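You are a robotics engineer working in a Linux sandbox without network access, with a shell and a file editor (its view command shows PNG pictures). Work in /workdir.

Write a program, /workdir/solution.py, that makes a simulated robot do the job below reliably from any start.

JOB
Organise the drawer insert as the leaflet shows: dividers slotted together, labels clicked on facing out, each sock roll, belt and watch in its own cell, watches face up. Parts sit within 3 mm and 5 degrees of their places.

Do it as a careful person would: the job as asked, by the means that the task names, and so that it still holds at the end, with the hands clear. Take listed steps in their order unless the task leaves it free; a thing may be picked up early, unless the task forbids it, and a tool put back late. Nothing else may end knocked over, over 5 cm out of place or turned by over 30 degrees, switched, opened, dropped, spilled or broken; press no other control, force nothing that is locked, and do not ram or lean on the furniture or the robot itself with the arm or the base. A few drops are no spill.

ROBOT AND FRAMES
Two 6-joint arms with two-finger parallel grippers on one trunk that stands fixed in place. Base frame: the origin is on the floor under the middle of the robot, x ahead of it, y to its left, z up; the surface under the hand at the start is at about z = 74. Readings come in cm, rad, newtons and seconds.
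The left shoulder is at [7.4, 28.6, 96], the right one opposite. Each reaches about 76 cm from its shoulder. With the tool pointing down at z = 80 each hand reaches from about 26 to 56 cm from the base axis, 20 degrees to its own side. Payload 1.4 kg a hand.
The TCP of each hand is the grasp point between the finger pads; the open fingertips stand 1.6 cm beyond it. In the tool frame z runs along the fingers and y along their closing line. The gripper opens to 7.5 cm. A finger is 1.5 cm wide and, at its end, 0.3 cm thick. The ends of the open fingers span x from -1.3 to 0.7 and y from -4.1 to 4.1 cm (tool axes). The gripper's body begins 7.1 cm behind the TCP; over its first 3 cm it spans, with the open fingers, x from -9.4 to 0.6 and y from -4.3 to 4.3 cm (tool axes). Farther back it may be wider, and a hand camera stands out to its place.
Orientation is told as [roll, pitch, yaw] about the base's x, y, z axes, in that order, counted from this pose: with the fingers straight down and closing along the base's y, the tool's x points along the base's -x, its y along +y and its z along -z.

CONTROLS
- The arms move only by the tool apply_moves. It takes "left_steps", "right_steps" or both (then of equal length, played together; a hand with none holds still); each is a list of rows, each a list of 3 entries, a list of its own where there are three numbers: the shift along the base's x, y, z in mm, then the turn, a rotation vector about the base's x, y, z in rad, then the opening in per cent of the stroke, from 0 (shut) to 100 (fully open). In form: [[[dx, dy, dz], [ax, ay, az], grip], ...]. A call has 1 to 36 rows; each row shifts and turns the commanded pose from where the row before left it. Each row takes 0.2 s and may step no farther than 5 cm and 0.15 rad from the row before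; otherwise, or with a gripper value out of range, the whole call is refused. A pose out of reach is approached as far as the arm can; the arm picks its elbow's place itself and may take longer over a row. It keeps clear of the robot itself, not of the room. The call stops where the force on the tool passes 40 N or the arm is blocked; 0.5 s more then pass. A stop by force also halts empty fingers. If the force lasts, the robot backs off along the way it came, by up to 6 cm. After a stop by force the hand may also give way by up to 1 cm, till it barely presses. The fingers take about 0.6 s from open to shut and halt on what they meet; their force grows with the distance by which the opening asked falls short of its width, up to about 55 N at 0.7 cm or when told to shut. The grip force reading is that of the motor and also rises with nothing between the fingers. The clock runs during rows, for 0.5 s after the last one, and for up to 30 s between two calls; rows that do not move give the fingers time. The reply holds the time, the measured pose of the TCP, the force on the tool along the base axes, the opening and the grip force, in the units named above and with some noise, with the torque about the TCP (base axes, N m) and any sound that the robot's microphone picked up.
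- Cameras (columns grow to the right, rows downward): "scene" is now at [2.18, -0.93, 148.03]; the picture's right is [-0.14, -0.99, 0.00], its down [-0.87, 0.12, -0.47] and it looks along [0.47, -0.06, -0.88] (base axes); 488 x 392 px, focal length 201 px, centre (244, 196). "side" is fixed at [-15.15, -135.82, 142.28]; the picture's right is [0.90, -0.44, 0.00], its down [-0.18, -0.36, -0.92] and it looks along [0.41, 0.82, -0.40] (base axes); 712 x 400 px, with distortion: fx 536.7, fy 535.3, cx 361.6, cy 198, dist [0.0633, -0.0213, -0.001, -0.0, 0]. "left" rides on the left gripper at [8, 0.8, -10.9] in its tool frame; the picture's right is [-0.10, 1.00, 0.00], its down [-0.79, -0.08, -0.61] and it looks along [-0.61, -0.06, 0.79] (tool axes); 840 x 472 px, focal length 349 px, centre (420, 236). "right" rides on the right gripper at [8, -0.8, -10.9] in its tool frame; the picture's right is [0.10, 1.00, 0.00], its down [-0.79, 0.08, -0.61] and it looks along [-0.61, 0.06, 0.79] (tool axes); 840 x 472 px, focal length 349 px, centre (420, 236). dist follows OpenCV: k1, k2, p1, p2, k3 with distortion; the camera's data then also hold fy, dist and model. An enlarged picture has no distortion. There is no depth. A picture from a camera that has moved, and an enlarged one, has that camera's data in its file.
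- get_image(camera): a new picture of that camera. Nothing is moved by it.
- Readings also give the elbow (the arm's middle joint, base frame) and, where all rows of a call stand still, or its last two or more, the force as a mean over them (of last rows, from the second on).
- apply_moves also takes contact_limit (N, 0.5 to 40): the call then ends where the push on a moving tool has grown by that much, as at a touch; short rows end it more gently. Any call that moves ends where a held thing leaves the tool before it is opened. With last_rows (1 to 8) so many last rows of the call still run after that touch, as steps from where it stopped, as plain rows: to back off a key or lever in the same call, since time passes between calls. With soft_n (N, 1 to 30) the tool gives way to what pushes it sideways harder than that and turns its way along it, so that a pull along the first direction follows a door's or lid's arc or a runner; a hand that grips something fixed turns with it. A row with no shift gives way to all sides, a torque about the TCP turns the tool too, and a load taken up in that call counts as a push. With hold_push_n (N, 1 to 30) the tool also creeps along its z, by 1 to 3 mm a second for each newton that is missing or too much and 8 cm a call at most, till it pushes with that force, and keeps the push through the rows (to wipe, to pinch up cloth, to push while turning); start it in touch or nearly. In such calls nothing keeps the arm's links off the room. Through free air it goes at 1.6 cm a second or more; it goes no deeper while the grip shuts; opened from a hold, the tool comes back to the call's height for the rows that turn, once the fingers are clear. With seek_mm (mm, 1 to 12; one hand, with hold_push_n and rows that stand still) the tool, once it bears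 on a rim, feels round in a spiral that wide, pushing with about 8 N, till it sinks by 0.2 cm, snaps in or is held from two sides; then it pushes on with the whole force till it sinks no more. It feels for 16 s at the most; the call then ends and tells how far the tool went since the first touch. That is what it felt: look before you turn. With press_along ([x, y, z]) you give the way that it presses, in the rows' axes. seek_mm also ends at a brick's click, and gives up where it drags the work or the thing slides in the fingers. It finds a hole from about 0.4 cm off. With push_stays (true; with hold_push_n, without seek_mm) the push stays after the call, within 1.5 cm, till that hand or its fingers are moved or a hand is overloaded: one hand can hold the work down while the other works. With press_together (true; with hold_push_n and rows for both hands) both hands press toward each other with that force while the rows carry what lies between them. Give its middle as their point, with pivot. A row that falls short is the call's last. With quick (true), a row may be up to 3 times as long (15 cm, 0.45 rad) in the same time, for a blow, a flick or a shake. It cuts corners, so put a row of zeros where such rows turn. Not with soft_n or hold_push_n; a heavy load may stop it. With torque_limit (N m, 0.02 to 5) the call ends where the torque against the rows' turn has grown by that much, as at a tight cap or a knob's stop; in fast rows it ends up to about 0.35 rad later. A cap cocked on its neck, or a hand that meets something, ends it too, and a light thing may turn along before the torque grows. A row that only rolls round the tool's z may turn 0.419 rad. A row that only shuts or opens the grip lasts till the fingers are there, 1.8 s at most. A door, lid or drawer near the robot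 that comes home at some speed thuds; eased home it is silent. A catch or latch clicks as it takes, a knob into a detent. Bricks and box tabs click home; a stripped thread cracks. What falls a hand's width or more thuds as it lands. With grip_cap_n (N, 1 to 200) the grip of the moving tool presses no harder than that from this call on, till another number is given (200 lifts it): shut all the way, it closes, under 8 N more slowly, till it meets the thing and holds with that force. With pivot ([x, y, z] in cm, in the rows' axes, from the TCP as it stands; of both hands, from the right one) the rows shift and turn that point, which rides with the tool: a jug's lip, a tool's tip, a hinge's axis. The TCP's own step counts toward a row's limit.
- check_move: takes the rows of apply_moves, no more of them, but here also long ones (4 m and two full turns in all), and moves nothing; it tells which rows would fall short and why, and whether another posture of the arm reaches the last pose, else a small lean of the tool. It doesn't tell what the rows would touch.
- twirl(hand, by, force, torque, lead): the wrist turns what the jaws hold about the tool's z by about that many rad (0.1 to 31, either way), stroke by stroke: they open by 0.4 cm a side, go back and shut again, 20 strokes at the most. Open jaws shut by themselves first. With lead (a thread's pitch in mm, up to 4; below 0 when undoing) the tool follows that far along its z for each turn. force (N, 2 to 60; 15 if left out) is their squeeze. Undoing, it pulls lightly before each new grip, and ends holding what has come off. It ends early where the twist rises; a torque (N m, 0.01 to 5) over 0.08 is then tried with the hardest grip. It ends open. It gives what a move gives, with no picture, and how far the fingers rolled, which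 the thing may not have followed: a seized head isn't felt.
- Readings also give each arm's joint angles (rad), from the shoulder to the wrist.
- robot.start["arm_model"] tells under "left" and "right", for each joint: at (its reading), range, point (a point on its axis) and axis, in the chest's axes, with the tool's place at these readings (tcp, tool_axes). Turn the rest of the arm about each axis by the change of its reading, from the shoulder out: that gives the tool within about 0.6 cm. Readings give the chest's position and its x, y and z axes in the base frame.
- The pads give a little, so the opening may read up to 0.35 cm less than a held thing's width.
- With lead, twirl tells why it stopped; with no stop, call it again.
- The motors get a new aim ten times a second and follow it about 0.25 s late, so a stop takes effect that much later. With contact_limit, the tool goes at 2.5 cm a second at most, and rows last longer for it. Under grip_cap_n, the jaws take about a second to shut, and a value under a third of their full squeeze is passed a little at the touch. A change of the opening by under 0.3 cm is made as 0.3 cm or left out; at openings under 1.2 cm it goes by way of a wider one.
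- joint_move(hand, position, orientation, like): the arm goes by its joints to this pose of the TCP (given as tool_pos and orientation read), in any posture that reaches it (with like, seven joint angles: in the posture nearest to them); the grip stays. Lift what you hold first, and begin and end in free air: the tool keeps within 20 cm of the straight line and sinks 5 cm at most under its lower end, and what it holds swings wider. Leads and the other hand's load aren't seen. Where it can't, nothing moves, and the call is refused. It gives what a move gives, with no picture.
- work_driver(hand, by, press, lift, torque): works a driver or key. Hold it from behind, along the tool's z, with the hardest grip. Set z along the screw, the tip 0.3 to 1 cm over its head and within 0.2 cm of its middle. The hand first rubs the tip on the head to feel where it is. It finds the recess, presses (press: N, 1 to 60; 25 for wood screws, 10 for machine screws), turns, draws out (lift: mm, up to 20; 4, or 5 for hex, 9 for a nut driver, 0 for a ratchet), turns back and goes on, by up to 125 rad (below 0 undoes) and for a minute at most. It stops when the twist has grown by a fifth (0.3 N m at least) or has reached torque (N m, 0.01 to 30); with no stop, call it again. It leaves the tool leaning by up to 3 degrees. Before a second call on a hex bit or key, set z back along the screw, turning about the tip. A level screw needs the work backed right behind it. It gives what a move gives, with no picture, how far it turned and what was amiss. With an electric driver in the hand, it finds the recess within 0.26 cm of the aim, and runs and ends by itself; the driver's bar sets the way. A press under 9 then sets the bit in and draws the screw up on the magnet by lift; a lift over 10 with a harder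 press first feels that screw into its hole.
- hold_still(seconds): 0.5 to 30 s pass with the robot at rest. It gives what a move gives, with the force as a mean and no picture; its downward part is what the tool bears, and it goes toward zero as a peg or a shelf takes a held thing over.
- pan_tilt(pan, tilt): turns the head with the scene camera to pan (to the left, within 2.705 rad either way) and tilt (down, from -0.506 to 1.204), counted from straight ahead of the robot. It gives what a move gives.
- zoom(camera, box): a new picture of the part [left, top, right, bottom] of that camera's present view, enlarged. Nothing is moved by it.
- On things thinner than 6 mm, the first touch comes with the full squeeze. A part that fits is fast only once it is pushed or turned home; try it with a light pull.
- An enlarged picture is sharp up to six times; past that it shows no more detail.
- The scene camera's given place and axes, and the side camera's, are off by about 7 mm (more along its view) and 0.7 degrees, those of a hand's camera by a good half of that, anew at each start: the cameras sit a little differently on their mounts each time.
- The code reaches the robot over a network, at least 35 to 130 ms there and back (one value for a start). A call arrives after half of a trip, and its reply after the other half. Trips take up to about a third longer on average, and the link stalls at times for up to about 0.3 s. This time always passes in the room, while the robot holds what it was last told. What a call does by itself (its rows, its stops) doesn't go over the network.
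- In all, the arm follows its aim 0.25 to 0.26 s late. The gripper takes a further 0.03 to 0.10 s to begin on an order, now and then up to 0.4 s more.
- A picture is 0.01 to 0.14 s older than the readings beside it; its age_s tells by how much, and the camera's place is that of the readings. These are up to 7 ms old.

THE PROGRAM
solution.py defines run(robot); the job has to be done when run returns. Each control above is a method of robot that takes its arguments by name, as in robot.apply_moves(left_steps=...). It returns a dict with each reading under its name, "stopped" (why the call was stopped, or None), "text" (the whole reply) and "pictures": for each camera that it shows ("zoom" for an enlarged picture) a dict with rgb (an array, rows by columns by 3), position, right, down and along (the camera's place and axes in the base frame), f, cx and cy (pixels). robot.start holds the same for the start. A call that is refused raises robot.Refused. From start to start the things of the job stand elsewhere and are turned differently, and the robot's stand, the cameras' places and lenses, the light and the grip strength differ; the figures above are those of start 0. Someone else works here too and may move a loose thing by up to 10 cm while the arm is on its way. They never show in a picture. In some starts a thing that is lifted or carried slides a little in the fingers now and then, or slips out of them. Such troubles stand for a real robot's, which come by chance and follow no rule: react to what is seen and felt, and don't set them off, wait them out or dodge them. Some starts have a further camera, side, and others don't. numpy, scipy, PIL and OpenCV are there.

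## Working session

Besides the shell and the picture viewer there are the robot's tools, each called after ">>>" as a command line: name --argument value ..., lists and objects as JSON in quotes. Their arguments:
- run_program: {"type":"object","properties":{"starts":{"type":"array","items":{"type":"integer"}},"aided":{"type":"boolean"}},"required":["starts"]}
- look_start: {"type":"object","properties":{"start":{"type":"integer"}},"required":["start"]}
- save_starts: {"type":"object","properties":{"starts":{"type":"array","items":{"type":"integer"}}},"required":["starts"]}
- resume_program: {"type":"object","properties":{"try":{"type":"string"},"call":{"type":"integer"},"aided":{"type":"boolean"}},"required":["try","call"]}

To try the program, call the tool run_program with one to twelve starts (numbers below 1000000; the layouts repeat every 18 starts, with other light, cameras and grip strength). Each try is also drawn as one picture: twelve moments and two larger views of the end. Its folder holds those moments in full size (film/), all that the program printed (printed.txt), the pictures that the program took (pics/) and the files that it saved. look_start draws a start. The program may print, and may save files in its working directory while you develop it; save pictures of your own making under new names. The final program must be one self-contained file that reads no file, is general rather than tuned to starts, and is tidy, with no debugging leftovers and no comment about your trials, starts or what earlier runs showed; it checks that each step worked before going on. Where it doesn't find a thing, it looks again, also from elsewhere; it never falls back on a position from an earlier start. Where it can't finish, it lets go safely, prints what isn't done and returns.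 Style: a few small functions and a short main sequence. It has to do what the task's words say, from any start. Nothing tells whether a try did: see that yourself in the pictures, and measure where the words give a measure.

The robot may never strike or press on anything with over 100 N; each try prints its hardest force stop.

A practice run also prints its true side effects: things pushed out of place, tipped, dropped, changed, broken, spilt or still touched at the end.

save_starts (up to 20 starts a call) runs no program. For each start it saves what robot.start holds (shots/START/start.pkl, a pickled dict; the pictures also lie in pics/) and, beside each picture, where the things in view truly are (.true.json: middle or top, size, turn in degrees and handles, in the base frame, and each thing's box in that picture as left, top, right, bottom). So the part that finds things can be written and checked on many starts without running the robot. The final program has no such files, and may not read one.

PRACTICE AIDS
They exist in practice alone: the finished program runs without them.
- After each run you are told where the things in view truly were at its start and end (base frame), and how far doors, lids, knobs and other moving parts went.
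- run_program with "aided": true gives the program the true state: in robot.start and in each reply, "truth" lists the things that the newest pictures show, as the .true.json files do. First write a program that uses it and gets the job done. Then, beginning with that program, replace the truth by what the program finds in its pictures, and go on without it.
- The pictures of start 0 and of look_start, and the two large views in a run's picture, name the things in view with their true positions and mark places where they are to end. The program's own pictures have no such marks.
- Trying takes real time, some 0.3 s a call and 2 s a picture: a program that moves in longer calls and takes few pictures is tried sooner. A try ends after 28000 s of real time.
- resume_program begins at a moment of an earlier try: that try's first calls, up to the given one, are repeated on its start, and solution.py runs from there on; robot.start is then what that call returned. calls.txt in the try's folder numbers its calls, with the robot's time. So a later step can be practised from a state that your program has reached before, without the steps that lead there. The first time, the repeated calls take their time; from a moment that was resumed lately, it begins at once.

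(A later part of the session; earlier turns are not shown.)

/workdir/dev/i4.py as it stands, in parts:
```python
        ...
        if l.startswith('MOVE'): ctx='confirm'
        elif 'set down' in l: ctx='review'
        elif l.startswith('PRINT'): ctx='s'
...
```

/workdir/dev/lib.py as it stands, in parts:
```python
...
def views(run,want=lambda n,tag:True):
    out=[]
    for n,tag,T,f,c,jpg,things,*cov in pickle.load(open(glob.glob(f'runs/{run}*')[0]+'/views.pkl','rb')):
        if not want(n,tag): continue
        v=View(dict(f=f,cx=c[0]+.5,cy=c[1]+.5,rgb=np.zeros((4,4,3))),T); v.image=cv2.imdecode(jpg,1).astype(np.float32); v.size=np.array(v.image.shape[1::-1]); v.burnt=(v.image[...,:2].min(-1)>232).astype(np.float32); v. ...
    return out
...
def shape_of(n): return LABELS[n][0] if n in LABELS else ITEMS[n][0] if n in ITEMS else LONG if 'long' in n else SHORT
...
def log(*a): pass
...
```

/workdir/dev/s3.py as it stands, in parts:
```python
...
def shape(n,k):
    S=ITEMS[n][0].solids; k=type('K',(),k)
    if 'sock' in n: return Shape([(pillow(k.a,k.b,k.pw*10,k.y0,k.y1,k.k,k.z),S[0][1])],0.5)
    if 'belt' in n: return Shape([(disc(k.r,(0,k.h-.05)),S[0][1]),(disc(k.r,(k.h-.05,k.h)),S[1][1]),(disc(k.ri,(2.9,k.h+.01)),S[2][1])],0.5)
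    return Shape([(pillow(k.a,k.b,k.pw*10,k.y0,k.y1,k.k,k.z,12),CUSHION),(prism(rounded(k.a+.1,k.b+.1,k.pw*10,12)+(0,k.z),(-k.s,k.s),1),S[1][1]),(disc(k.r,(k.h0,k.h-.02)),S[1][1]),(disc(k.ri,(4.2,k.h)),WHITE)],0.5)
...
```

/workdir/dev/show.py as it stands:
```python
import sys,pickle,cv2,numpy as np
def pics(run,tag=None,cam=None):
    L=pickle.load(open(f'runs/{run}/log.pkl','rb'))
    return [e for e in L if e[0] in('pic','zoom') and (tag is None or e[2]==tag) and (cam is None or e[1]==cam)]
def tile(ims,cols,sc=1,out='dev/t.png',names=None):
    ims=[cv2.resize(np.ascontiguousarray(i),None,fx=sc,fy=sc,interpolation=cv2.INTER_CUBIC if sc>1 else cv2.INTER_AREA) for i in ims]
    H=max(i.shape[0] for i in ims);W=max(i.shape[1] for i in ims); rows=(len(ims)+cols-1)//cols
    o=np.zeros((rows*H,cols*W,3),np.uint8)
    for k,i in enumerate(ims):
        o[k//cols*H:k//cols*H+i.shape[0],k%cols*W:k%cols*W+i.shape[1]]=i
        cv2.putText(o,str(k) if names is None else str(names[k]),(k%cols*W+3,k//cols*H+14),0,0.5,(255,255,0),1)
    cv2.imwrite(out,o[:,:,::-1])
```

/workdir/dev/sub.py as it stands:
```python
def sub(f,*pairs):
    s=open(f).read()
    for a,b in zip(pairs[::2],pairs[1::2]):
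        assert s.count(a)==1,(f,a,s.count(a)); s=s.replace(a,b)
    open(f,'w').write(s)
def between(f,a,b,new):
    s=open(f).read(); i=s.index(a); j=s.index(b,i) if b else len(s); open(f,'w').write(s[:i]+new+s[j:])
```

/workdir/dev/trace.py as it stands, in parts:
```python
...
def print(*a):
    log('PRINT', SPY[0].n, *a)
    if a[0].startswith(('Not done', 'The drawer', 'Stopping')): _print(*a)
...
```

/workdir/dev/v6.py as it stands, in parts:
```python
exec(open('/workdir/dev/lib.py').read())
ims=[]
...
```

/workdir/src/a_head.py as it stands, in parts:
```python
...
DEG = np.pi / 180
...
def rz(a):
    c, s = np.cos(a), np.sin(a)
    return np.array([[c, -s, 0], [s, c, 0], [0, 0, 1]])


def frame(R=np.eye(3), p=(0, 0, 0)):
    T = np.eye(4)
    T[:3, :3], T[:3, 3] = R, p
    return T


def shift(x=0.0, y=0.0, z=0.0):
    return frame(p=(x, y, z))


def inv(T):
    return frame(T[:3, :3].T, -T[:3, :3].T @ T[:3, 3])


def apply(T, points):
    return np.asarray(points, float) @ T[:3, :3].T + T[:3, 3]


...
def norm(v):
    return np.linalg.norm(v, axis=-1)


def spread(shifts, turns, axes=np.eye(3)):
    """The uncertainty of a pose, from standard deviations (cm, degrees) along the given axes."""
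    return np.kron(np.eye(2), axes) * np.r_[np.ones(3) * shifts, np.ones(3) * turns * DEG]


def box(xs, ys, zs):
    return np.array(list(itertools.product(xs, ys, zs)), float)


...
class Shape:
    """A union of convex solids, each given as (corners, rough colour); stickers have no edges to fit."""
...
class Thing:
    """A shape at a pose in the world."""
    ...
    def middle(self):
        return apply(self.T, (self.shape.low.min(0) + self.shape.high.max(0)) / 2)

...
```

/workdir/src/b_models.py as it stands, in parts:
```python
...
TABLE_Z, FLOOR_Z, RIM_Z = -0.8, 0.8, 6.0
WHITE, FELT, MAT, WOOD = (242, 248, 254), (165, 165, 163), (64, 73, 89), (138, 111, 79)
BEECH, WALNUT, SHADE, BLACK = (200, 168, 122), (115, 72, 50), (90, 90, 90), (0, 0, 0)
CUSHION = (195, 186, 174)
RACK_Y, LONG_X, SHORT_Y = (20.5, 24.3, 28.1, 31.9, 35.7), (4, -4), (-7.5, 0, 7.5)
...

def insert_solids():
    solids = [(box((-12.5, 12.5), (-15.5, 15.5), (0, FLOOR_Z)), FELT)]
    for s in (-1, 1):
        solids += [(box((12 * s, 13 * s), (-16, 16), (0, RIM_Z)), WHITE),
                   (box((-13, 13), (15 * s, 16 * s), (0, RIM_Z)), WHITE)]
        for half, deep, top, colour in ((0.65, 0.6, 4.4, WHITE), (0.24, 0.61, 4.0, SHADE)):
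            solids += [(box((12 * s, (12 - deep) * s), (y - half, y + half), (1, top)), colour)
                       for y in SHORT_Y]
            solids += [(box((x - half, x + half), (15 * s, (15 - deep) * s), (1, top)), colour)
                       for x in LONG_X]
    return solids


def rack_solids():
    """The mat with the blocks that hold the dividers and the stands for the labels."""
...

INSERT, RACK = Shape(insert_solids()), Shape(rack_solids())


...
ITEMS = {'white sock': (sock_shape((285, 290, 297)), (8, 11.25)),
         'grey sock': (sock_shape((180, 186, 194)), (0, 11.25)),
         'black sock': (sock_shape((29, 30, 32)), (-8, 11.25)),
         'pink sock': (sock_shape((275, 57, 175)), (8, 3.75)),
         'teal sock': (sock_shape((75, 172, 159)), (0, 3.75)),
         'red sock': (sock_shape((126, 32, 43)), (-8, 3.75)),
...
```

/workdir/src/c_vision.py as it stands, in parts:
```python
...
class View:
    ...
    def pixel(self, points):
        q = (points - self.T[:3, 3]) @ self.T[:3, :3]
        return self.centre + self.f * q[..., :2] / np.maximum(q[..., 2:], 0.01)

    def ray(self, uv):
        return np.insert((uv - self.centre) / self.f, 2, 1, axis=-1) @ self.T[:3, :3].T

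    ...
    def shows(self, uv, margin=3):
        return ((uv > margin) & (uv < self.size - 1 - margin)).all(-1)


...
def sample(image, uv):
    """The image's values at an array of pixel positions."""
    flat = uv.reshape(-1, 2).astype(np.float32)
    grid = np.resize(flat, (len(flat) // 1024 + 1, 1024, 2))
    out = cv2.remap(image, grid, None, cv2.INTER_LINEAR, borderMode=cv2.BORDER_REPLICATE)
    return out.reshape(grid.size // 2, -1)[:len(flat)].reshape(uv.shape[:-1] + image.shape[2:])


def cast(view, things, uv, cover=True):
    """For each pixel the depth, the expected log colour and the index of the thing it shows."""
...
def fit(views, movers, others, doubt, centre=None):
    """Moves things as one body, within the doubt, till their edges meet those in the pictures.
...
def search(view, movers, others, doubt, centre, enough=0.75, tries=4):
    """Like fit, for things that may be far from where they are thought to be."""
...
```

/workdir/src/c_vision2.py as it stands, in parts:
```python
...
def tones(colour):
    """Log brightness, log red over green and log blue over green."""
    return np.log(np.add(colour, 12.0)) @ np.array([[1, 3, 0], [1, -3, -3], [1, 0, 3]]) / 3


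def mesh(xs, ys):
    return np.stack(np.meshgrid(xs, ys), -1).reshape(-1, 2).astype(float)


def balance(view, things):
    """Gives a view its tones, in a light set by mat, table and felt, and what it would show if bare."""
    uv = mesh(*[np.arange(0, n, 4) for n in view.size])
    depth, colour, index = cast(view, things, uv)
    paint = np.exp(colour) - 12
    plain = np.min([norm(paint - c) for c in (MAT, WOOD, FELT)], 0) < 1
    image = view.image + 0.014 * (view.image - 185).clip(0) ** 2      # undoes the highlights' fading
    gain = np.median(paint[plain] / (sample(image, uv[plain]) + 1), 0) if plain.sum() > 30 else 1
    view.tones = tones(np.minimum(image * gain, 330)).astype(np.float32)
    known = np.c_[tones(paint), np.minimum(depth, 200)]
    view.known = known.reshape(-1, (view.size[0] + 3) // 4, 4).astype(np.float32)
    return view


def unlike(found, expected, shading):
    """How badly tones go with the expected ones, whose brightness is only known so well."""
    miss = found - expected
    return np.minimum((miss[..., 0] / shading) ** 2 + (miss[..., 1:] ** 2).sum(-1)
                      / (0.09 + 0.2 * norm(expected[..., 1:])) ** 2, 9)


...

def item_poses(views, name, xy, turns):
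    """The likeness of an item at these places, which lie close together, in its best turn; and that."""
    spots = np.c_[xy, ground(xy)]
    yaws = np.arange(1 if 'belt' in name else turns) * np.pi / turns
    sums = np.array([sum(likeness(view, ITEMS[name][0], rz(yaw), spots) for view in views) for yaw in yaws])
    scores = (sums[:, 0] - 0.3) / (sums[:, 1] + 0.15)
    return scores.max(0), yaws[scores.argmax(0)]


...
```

```bash
cd /workdir && cat > dev/i5.py <<'E'
exec(open('/workdir/dev/lib.py').read()); import re
TR={36:((35.5,-4,0),[(43.6,7.6),(35.5,7.4),(27.6,7.4),(43.4,-.2),(35.6,0),(27.5,-.1)]),37:((45.9,-4,-.9),[(54.1,7.2),(46.4,7.7),(38.2,7.5),(53.8,-.5),(46.3,-.3),(37.8,0)]),39:((40.5,6,0),[0,0,(32.3,17.2),(48.2,9.7),(40.8,10),(32.6,9.8)]),41:((45.5,11,0),[0,(45.6,22.4),(37.5,22.4),(53.4,14.8),(45.9,14.7)]),43:((45.5,-4,0),[0,(45.8,6.9),(37.5,7.3),(53.5,-.2),(45.8,-.2),(37.6,-.2)]),44:((35.5,6,0),[0,(35.2,17.4),(27.7,17.2),(43.2,9.9),(35.4,9.9),(27.5,9.8)])}
for s,(I,P) in TR.items():
    W=frame(rz(I[2]*DEG),(*I[:2],0)); txt=open(f'runs/026_start{s}/log.txt').read()
    for n,p in zip(ITEMS,P):
        if not p: continue
        B=[b for b in txt.split('MOVE ') if b.startswith(n) and 'set down' in b]; b=B[-1]; c=np.array(ITEMS[n][1]); e=apply(inv(W),(*p,0))[:2]-c
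        if norm(e)<.2: continue
        pre,post=b.split('set down')[:2]; m=re.search(r'item .*? share (\S+).*? at \[(.*?)\]',post); h=[l for l in pre.split('\n') if 'measure' in l][-1]
        print(s,n[:3],len(B),re.findall(r'\[yaw.*?\]',b)[1],'true',e,'review',np.array(m[2].split(),float)[:2]-c,m[1],'set',np.array(post.split(']')[0].strip(' [').split(),float),'hold',re.sub(r'array|[() ]','',h.split('(',1)[1].split(') (')[0]))
E
python dev/i5.py
```

```text
36 whi 1 [yaw 90 lean 20] true [0.1  0.35] review [0.09 0.32] 0.84 set [ 0.04  0.11 -0.  ] hold 0.52,[0.,0.05,-0.05],[1.2,0.1,-0.1]
36 tea 1 [yaw 90 lean 20] true [0.1  0.25] review [-0.01  0.16] 0.59 set [-0.08  0.04  0.07] hold 0.45,[0.,-0.07,-0.08],[-0.6,0.1,-0.3]
37 gre 1 [yaw 90 lean 28] true [0.32 0.46] review [0.12 0.49] 0.66 set [0.17 0.09 0.27] hold 0.38,[-0.13,-0.3,-0.06],[-7.1,0.,-0.2]
37 pin 1 [yaw -0 lean 28] true [-0.16 -0.13] review [-0.09  0.  ] 0.48 set [ 0.07 -0.    0.1 ] hold 0.59,[0.02,-0.,-0.08],[-0.1,0.3,-0.1]
37 tea 1 [yaw -0 lean 28] true [ 0.34 -0.04] review [ 0.21 -0.01] 0.53 set [0.09 0.02 0.05] hold 0.65,[0.05,0.03,-0.11],[0.8,-0.2,0.3]
37 red 1 [yaw 90 lean 10] true [-0.16  0.12] review [-0.19  0.19] 0.41 set [0.02 0.08 0.02] hold 0.59,[0.06,0.11,-0.05],[3.1,-0.4,-0.5]
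39 bla 2 [yaw 90 lean 20] true [-0.2  -0.05] review [-0.27 -0.07] 0.86 set [-0.12 -0.24 -0.23] hold 0.76,[0.03,-0.03,-0.04],[-1.,-0.1,-0.2]
39 pin 1 [yaw -90 lean 20] true [-0.3  -0.05] review [-0.19 -0.03] 0.61 set [-0.01 -0.03  0.08] hold 0.72,[-0.01,0.02,-0.01],[-0.1,0.7,-1.]
39 tea 1 [yaw -0 lean 28] true [0.3  0.25] review [0.21 0.16] 0.76 set [0.09 0.24 0.2 ] hold 0.81,[0.04,-0.01,0.03],[0.4,-1.2,-0.4]
41 tea 1 [yaw 90 lean 41] true [ 0.4  -0.05] review [0.38 0.1 ] 0.68 set [0.25 0.06 0.69] hold 0.66,[0.01,0.51,0.1],[4.3,-0.4,-0.5]
43 gre 1 [yaw 90 lean 28] true [ 0.3  -0.35] review [-0.07 -0.35] 0.42 set [-0.04 -0.05  0.27] hold 0.48,[-0.07,0.37,0.03],[5.5,0.3,0.6]
43 tea 1 [yaw -0 lean 28] true [0.3  0.05] review [0.06 0.07] 0.67 set [ 0.01  0.03 -0.01] hold 0.65,[0.18,-0.06,-0.15],[-0.3,-2.2,-0.2]
44 gre 1 [yaw -0 lean 28] true [-0.3   0.15] review [-0.43  0.09] 0.66 set [-0.06  0.05 -0.05] hold 0.68,[0.12,-0.03,-0.01],[0.3,-1.2,-0.2]
44 bla 1 [yaw 180 lean 0] true [ 0.2  -0.05] review [ 0.02 -0.05] 0.44 set [0.   0.04 0.28] hold 0.52,[-0.13,-0.01,0.05],[0.1,5.7,-0.1]
44 pin 1 [yaw -90 lean 20] true [-0.3   0.15] review [-0.24  0.12] 0.60 set [-0.07  0.07  0.08] hold 0.68,[0.03,-0.,-0.06],[-0.7,0.6,-0.3]
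```

```bash
cd /workdir && python - <<'E'
exec(open('dev/sub.py').read())
sub('src/b_models.py','''def insert_solids():
    solids = [(box((-12.5, 12.5), (-15.5, 15.5), (0, FLOOR_Z)), FELT)]''','''def insert_solids(floor=FELT):
    solids = [(box((-12.5, 12.5), (-15.5, 15.5), (0, FLOOR_Z)), floor)]''',
"INSERT, RACK = Shape(insert_solids()), Shape(rack_solids())","INSERT, RACK = Shape(insert_solids()), Shape(rack_solids())\nSHADED_INSERT = Shape(insert_solids(DUSK))                # as it looks with the dividers in",
"CUSHION = (195, 186, 174)","CUSHION, DUSK = (195, 186, 174), (62, 61, 59)")
sub('src/c_vision2.py',"for c in (MAT, WOOD, FELT)]","for c in (MAT, WOOD)]","in a light set by mat, table and felt, and","in a light set by mat and table, and",
'''def item_poses''','''def off_colour(views, thing, others):
    """How unlike a thing's own colours the pixels are that should show its top."""
    misses = []
    for view in views:
        outline = view.pixel(apply(thing.T, thing.shape.corners))
        uv = mesh(*np.linspace(outline.min(0), outline.max(0), 19).T)
        depth, colour, index = cast(view, [thing] + others, uv)
        height = view.T[2, 3] + view.ray(uv)[:, 2] * depth - apply(thing.T, thing.shape.corners)[:, 2].max()
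        top = (index == 0) & (height > -0.9) & view.shows(uv)
        misses += list(unlike(sample(view.tones, uv), tones(np.exp(colour) - 12), 0.4)[top])
    return np.mean(misses or [9])


def item_poses''')
E
cat > dev/i6.py <<'E'
exec(open('/workdir/dev/lib.py').read()); import re
R={}
for run in sys.argv[1:]:
    A=[(a[0],a[1],a[6],a[3]) for a in pickle.load(open(f'runs/{run}/views.pkl','rb'))]
    ev={}
    for k,(n,tag,th,f) in enumerate(A):
        if tag=='look': last=th
        if tag=='measure' and th[0][0] in ITEMS: ev.setdefault((n,th[0][0]),[th[0][1],last,0,f])[2]+=1
    seen=set()
    for (n,name),(T,last,cnt,f) in ev.items():
        kind=('hand' if abs(f-349)<25 else 'head')+('cell' if T[1,3]>-15 else 'out')
        if cnt>2 or T[2,3]>2 or (name,kind) in seen or kind=='headout' and 'sock' in name: continue
        seen.add((name,kind)); used=[]
        def want(m,tag): used.append(1); a=A[len(used)-1]; return m==n and tag=='measure' and a[2][0][0]==name
        fixed=[Thing(SHADED_INSERT),Thing(RACK)]+[Thing(shape_of(m),U,m) for m,U in last if 'div' in m]
        others=fixed+[Thing(shape_of(m),U,m) for m,U in last if 'div' not in m and m!=name]
        V=[balance(v,fixed) for v in views(run,want)]; t=Thing(ITEMS[name][0],T)
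        sh=fit(V,[t],others,spread([.2,.2,.03],[.5,.5,5]),t.middle())[0]
        g=Thing(t.shape,shift(y=-15)@T if 'cell' in kind else shift(4,4)@T)
        R.setdefault((name,kind),[]).append((sh,off_colour(V,t,others),off_colour(V,g,others),*(t.T[:2,3]-ITEMS[name][1])))
for k in sorted(R): a=np.array(R[k]); print(*k,'share',a[:,0],'off',a[:,1].round(1),'else',a[:,2].round(1),*([a[:,3:].ravel()] if 'cell' in k[1] else []))
E
python dev/i6.py 026_start36 026_start37 026_start43 026_start42 | sed -E 's/ +/ /g'
```

```text
black belt headout share [0.84 0.74 0.83 0.83] off [1.6 2. 1.1 1.5] else [9. 9. 6.6 9. ]
black sock handcell share [0.69 0.71 0.84 0.76] off [1.1 1.6 1.5 1.7] else [9. 9. 9. 9.] [-0.04 0.04 -0.01 0.16 -0.11 -0.05 -0.25 0.11]
black sock handout share [0.87 0.97 0.94 0.91] off [0.8 1. 1.4 0.5] else [7.5 6. 7.4 6.8]
black sock headcell share [0.58 0.5 0.56 0.6 ] off [1.8 1.6 2.1 1.3] else [2.4 3.6 4. 2.4] [-0.4 0.12 -1.12 -0.79 1.2 0.18 -0.23 0.02]
blue watch headout share [0.81 0.86 0.88 0.74] off [1.9 1.8 1.6 2.3] else [7.1 8. 7.7 7.8]
brown belt headout share [0.73 0.75 0.82 0.73] off [1.1 1.1 1.1 1.3] else [9. 9. 9. 9.]
cream belt headout share [0.82 0.87 0.93 0.88] off [0.8 0.6 1. 1.3] else [9. 9. 9. 9.]
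gold watch headout share [0.69 0.69 0.66 0.62] off [2.5 2.8 2.8 3.4] else [7.5 6.7 6.5 4.9]
grey sock handcell share [0.72 0.76 0.65] off [3.2 4.7 4. ] else [9. 8.9 9. ] [-0.08 -0.09 0.43 0.68 0.23 -0.41]
grey sock handout share [0.6 0.8 0.6 0.74] off [1.4 1.2 1.3 3. ] else [7.2 7.7 4.3 7.6]
pink sock handcell share [0.72 0.4 0.66 0.72] off [4. 3.9 4.3 4.5] else [9. 9. 9. 9.] [-0.16 -0.15 -0.16 0.01 -0.1 0.13 -0.18 -0.21]
pink sock handout share [0.74 0.78 0.76 0.68] off [3. 1.3 3.1 3.5] else [8.9 8.7 8.9 9. ]
pink sock headcell share [0.67 0.63 0.61 0.3 ] off [3.1 2.1 2.3 7. ] else [9. 9. 9. 9.] [ 0.28 0.14 0.19 -0.07 0.28 -0.13 -2.53 -0.24]
red sock handcell share [0.77 0.56 0.87 0.78] off [1.9 1.6 2. 2.2] else [9. 9. 9. 9.] [-0.16 0.2 -0.2 0.18 -0.06 0.06 -0.2 0.3 ]
red sock handout share [0.83 0.9 0.89 0.83] off [0.5 0.6 0.7 0.8] else [8.6 9. 8.7 9. ]
red sock headcell share [0.67 0.76 0.53 0.66] off [0.6 0.8 1.4 2.6] else [9. 9. 9. 9.] [ 0.16 0.19 -0.18 0.03 0.72 0.17 -0.11 -0.7 ]
red watch headout share [0.72 0.79 0.83 0.83] off [2.3 2.3 2. 2.4] else [9. 9. 9. 9.]
teal sock handcell share [0.68 0.65 0.57 0.68] off [2.4 3. 3.3 3.3] else [9. 8.9 9. 9. ] [ 0.03 0.26 0.16 -0. 0.03 0.21 -0.05 0.08]
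teal sock handout share [0.66 0.66 0.7 0.81] off [0.7 0.7 0.8 0.6] else [9. 8.8 8.8 8.9]
teal sock headcell share [0.53 0.74 0.68 0.74] off [1.1 0.8 1.2 1.7] else [9. 9. 9. 9.] [0.04 0.33 0.16 0.22 0.15 0.18 0.27 0.19]
white sock handcell share [0.78 0.82] off [3.8 5.2] else [9. 8.9] [ 0.13 0.21 -7.8 -15.04]
white sock handout share [0.78 0.61 0.75 0.73] off [2.9 2.5 1.3 1.8] else [4.8 6.6 5. 4.2]
```

```bash
cd /workdir && wc -l src/* && cat src/a_head.py src/b_models.py
```

```text
  134 src/a_head.py
  138 src/b_models.py
  196 src/c_vision.py
  196 src/c_vision2.py
  144 src/d_arm.py
  177 src/e_motion.py
  215 src/f_bench.py
  208 src/g_carry.py
   76 src/h_dividers.py
  113 src/i_labels.py
  120 src/j_items.py
   46 src/z_main.py
 1763 total
"""Organises the drawer insert: dividers, labels, socks, belts and watches, as its leaflet shows.

Lengths are in cm. The world frame has its origin in the middle of the insert's underside, x toward
the insert's back wall, y to the left and z up. Things are modelled as unions of convex solids and
found by fitting these models to pictures; the same fits calibrate both arms while they work.
"""
import contextlib
import functools
import itertools
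from collections import namedtuple

import cv2
import numpy as np
from scipy.optimize import least_squares, linear_sum_assignment
from scipy.spatial import ConvexHull
from scipy.spatial.transform import Rotation

DEG = np.pi / 180
RNG = np.random.default_rng(0)


class Trouble(Exception):
    """A step did not work out."""


# ---------------------------------------------------------------- geometry

def rx(a):
    c, s = np.cos(a), np.sin(a)
    return np.array([[1, 0, 0], [0, c, -s], [0, s, c]])


def ry(a):
    c, s = np.cos(a), np.sin(a)
    return np.array([[c, 0, s], [0, 1, 0], [-s, 0, c]])


def rz(a):
    c, s = np.cos(a), np.sin(a)
    return np.array([[c, -s, 0], [s, c, 0], [0, 0, 1]])


def frame(R=np.eye(3), p=(0, 0, 0)):
    T = np.eye(4)
    T[:3, :3], T[:3, 3] = R, p
    return T


def shift(x=0.0, y=0.0, z=0.0):
    return frame(p=(x, y, z))


def inv(T):
    return frame(T[:3, :3].T, -T[:3, :3].T @ T[:3, 3])


def apply(T, points):
    return np.asarray(points, float) @ T[:3, :3].T + T[:3, 3]


def nudge(T, x, centre=None):
    """T shifted by x[:3] and turned by the rotation vector x[3:] about a centre (or its origin)."""
    centre = T[:3, 3] if centre is None else centre
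    R = cv2.Rodrigues(np.array(x[3:], float))[0]
    return frame(R @ T[:3, :3], R @ (T[:3, 3] - centre) + centre + x[:3])


def gap(A, B):
    """The shift and the turn that nudge A onto B."""
    return np.r_[B[:3, 3] - A[:3, 3], Rotation.from_matrix(B[:3, :3] @ A[:3, :3].T).as_rotvec()]


def norm(v):
    return np.linalg.norm(v, axis=-1)


def spread(shifts, turns, axes=np.eye(3)):
    """The uncertainty of a pose, from standard deviations (cm, degrees) along the given axes."""
    return np.kron(np.eye(2), axes) * np.r_[np.ones(3) * shifts, np.ones(3) * turns * DEG]


def box(xs, ys, zs):
    return np.array(list(itertools.product(xs, ys, zs)), float)


def prism(outline, span, axis):
    """The corners of a flat outline drawn out along one axis."""
    return np.vstack([np.insert(np.array(outline, float), axis, s, axis=1) for s in span])


class Shape:
    """A union of convex solids, each given as (corners, rough colour); stickers have no edges to fit."""

    def __init__(self, solids, step=0.4, stickers=()):
        self.solids, points, dirs, sharp = solids + list(stickers), [], [], []
        for corners, _ in solids:
            hull = ConvexHull(corners)
            for i, k in itertools.product(range(hull.nsimplex), range(3)):
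                j = hull.neighbors[i, k]
                flatness = hull.equations[i, :3] @ hull.equations[j, :3]
                if i < j and flatness < 0.999:
                    a, b = corners[np.delete(hull.simplices[i], k)]
                    n = int(np.ceil(norm(b - a) / step))
                    points.append(a + np.outer((np.arange(n) + 0.5) / n, b - a))
                    dirs.append(np.tile((b - a) / norm(b - a), (n, 1)))
                    sharp += [flatness < 0.55] * n
        self.faces = [np.float32(np.unique(ConvexHull(c).equations.round(5) + 0.0, axis=0))
                      for c, _ in self.solids]
        self.points, self.dirs, self.sharp = np.vstack(points), np.vstack(dirs), np.array(sharp)
        self.low = np.array([c.min(0) for c, _ in solids])
        self.high = np.array([c.max(0) for c, _ in solids])
        self.corners = np.vstack([c for c, _ in solids])


class Thing:
    """A shape at a pose in the world."""

    def __init__(self, shape, T=np.eye(4), name=''):
        self.shape, self.T, self.name = shape, T, name

    def middle(self):
        return apply(self.T, (self.shape.low.min(0) + self.shape.high.max(0)) / 2)

    def distance(self, points, cap=2.0):
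        """How far each point lies outside this thing (below 0: inside), up to cap."""
        local = apply(inv(self.T), points)
        d = np.full(len(local), cap)
        near = (self.shape.low < local.max(0) + cap) & (self.shape.high > local.min(0) - cap)
        for k in np.flatnonzero(near.all(1)):
            faces = self.shape.faces[k]
            d = np.minimum(d, (faces[:, :3] @ local.T + faces[:, 3:]).max(0))
        return d


# ---------------------------------------------------------------- the things of the job

TABLE_Z, FLOOR_Z, RIM_Z = -0.8, 0.8, 6.0
WHITE, FELT, MAT, WOOD = (242, 248, 254), (165, 165, 163), (64, 73, 89), (138, 111, 79)
BEECH, WALNUT, SHADE, BLACK = (200, 168, 122), (115, 72, 50), (90, 90, 90), (0, 0, 0)
CUSHION, DUSK = (195, 186, 174), (62, 61, 59)
RACK_Y, LONG_X, SHORT_Y = (20.5, 24.3, 28.1, 31.9, 35.7), (4, -4), (-7.5, 0, 7.5)


def finger(side):
    """One finger, with its inner face at y = 0: a thin blade and the wedge behind it."""
    tip = box((-0.72, 0.46), (0, 0.29 * side), (1.52,))
    waist = box((-2.93, 0.54), (0.02 * side, 0.74 * side), (-1.22,))
    root = box((-5.9, 0.54), (0.06 * side, 2.46 * side), (-5.3,))
    return Shape([(np.vstack([tip, waist]), BLACK), (np.vstack([waist, root]), BLACK)], 0.25)


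FINGERS = finger(-1), finger(1)
WRIST_PARTS = Shape([(box((-8, -0.8), (-3.6, 3.6), (-21, -8.8)), BLACK),
                     (box((-0.8, 9.8), (-2.1, 2.1), (-12.8, -9.8)), BLACK)], 0.8)
GUARD = Shape([(box((-17, 15), (-13, 13), (-30, 9)), BLACK)], 3)      # room left around an idle hand
BACKDROP = Shape([(box((-9, 3), (-9, 9), (1.6, 1.61)), WHITE)], 50)


@functools.lru_cache(None)
def palm(half):
    return Shape([(np.vstack([box((-6.2, 1.1), (-half, half), (-5.0,)),
                              box((-9.4, 1.1), (-half, half), (-6.4, -8.8))]), BLACK)], 0.8)


def hand_parts(T, width):
    """Both fingers and the palm, which the fingers' carriers widen as they open."""
    return [Thing(FINGERS[0], T @ shift(y=-width / 2)), Thing(FINGERS[1], T @ shift(y=width / 2)),
            Thing(palm(max(4.4, round(width) / 2 + 2.6)), T)]


def insert_solids(floor=FELT):
    solids = [(box((-12.5, 12.5), (-15.5, 15.5), (0, FLOOR_Z)), floor)]
    for s in (-1, 1):
        solids += [(box((12 * s, 13 * s), (-16, 16), (0, RIM_Z)), WHITE),
                   (box((-13, 13), (15 * s, 16 * s), (0, RIM_Z)), WHITE)]
        for half, deep, top, colour in ((0.65, 0.6, 4.4, WHITE), (0.24, 0.61, 4.0, SHADE)):
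            solids += [(box((12 * s, (12 - deep) * s), (y - half, y + half), (1, top)), colour)
                       for y in SHORT_Y]
            solids += [(box((x - half, x + half), (15 * s, (15 - deep) * s), (1, top)), colour)
                       for x in LONG_X]
    return solids


def rack_solids():
    """The mat with the blocks that hold the dividers and the stands for the labels."""
    solids = [(box((-17.5, 24), (-56, 56), (TABLE_Z - 0.01, TABLE_Z)), WOOD),
              (box((-15.05, 19), (-44.05, 44.05), (TABLE_Z, -0.01)), BEECH),
              (box((-14.72, 18.67), (-43.72, 43.72), (-0.1, 0)), MAT)]
    solids += [(box((x - 0.45, x + 0.45), (38.9, 43.5), (0, 2.4)), BEECH) for x in (-8, 2, 12)]
    for y, s, t in itertools.product(RACK_Y, (-1, 1), (-1, 1)):
        x = 2 + s * (11 if y < 26 else 8.5)
        solids.append((box((x - 0.78, x + 0.78), (y + 0.3 * t, y + 0.87 * t), (0, 1.4)), BEECH))
    return solids


INSERT, RACK = Shape(insert_solids()), Shape(rack_solids())
SHADED_INSERT = Shape(insert_solids(DUSK))                # as it looks with the dividers in


def divider_shape(half, notches, up, colour):
    """A divider along x: a bar, and the teeth between the notches on its upper or lower side."""
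    cuts = np.r_[-half, np.ravel([(x - 0.25, x + 0.25) for x in notches]), half].reshape(-1, 2)
    return Shape([(box((-half, half), (-0.2, 0.2), (0, -2 * up)), colour)]
                 + [(box(xs, (-0.2, 0.2), (0, 2 * up)), colour) for xs in cuts])


LONG = divider_shape(14.95, SHORT_Y, 1, WALNUT)
SHORT = divider_shape(11.95, sorted(LONG_X), -1, BEECH)
BEYOND = Thing(Shape([(box((24, 60), (-70, 70), (TABLE_Z, 9)), BLACK),
                      (box((28, 60), (-70, 0), (TABLE_Z, 35)), BLACK)], 3))
UNSEEN = Thing(Shape([(box((-17, 22), (-52, -17), (0, 4.8)), BLACK)], 3))   # where the items lie about
PLATFORM = Shape([(box((-30, 15.3), (-47, 47), (78, 85.4)), (42, 43, 46))], 1.5)


def label_shape(colour):
    """A label as it sits on the front wall: the web on top, the long leg with the text outside."""
    legs = [[(0.84 * s, 0), (0.54 * s, 0), (0.54 * s, 0.45 - h), (0.74 * s, -h), (0.84 * s, -h)]
            for s, h in ((-1, 2.0), (1, 1.1))]
    solids = [box((-0.84, 0.84), (-2.2, 2.2), (0, 0.5))] + [prism(leg, (-2.2, 2.2), 1) for leg in legs]
    text = box((-0.85, -0.7), (-1.93, 1.93), (-0.25, -1.65))
    return Shape([(solid, colour) for solid in solids], 0.2, [(text, WHITE)])


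def rounded(a, b, power, count=16):
    """The outline of an oval with these half axes, the squarer the higher the power."""
    t = (np.arange(count) + 0.5) * 2 * np.pi / count
    r = (abs(np.cos(t)) ** power + abs(np.sin(t)) ** power) ** (-1 / power)
    return np.c_[a * r * np.cos(t), b * r * np.sin(t)]


def disc(radius, zs):
    return prism(rounded(radius, radius, 2), zs, 2)


def pillow(section, height, ends):
    """A body along y, made of a section scaled by k at y and at -y for each (k, y) in ends."""
    return np.vstack([prism(section * k + (0, height), (-y, y), 1) for k, y in ends])


def sock_shape(colour):
    """A sock roll on the ground, with its axis along y."""
    return Shape([(pillow(rounded(2.42, 2.38, 3.1), 2.4, ((1, 2.4), (0.88, 2.66))), colour)], 0.5)


def belt_shape(top, side):
    return Shape([(disc(2.69, (0, 2.95)), side), (disc(2.69, (2.95, 3)), top),
                  (disc(0.62, (2.9, 3.01)), np.multiply(side, 0.3))], 0.5)


def watch_shape(colour):
    """A watch on its cushion, with the strap along x."""
    section = rounded(2.12, 1.9, 3.5, 12)
    return Shape([(pillow(section, 1.9, ((1, 2.0), (0.68, 2.6))), CUSHION),
                  (pillow(section, 2.0, ((1.04, 0.48),)), colour),
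                  (disc(1.78, (3.85, 4.43)), colour), (disc(1.43, (4.3, 4.45)), WHITE)], 0.5)


LABELS = {'pink label': (label_shape((225, 138, 170)), 7.5),
          'green label': (label_shape((86, 150, 106)), -3.75),
          'yellow label': (label_shape((228, 200, 80)), -11.25)}
ITEMS = {'white sock': (sock_shape((285, 290, 297)), (8, 11.25)),
         'grey sock': (sock_shape((180, 186, 194)), (0, 11.25)),
         'black sock': (sock_shape((29, 30, 32)), (-8, 11.25)),
         'pink sock': (sock_shape((275, 57, 175)), (8, 3.75)),
         'teal sock': (sock_shape((75, 172, 159)), (0, 3.75)),
         'red sock': (sock_shape((126, 32, 43)), (-8, 3.75)),
         'black belt': (belt_shape((46, 46, 45), (24, 23, 22)), (8, -3.75)),
         'brown belt': (belt_shape((138, 92, 70), (85, 50, 34)), (0, -3.75)),
         'cream belt': (belt_shape((265, 258, 232), (170, 160, 142)), (-8, -3.75)),
         'gold watch': (watch_shape((175, 140, 62)), (8, -11.25)),
         'blue watch': (watch_shape((70, 112, 190)), (0, -11.25)),
         'red watch': (watch_shape((175, 68, 66)), (-8, -11.25))}
```

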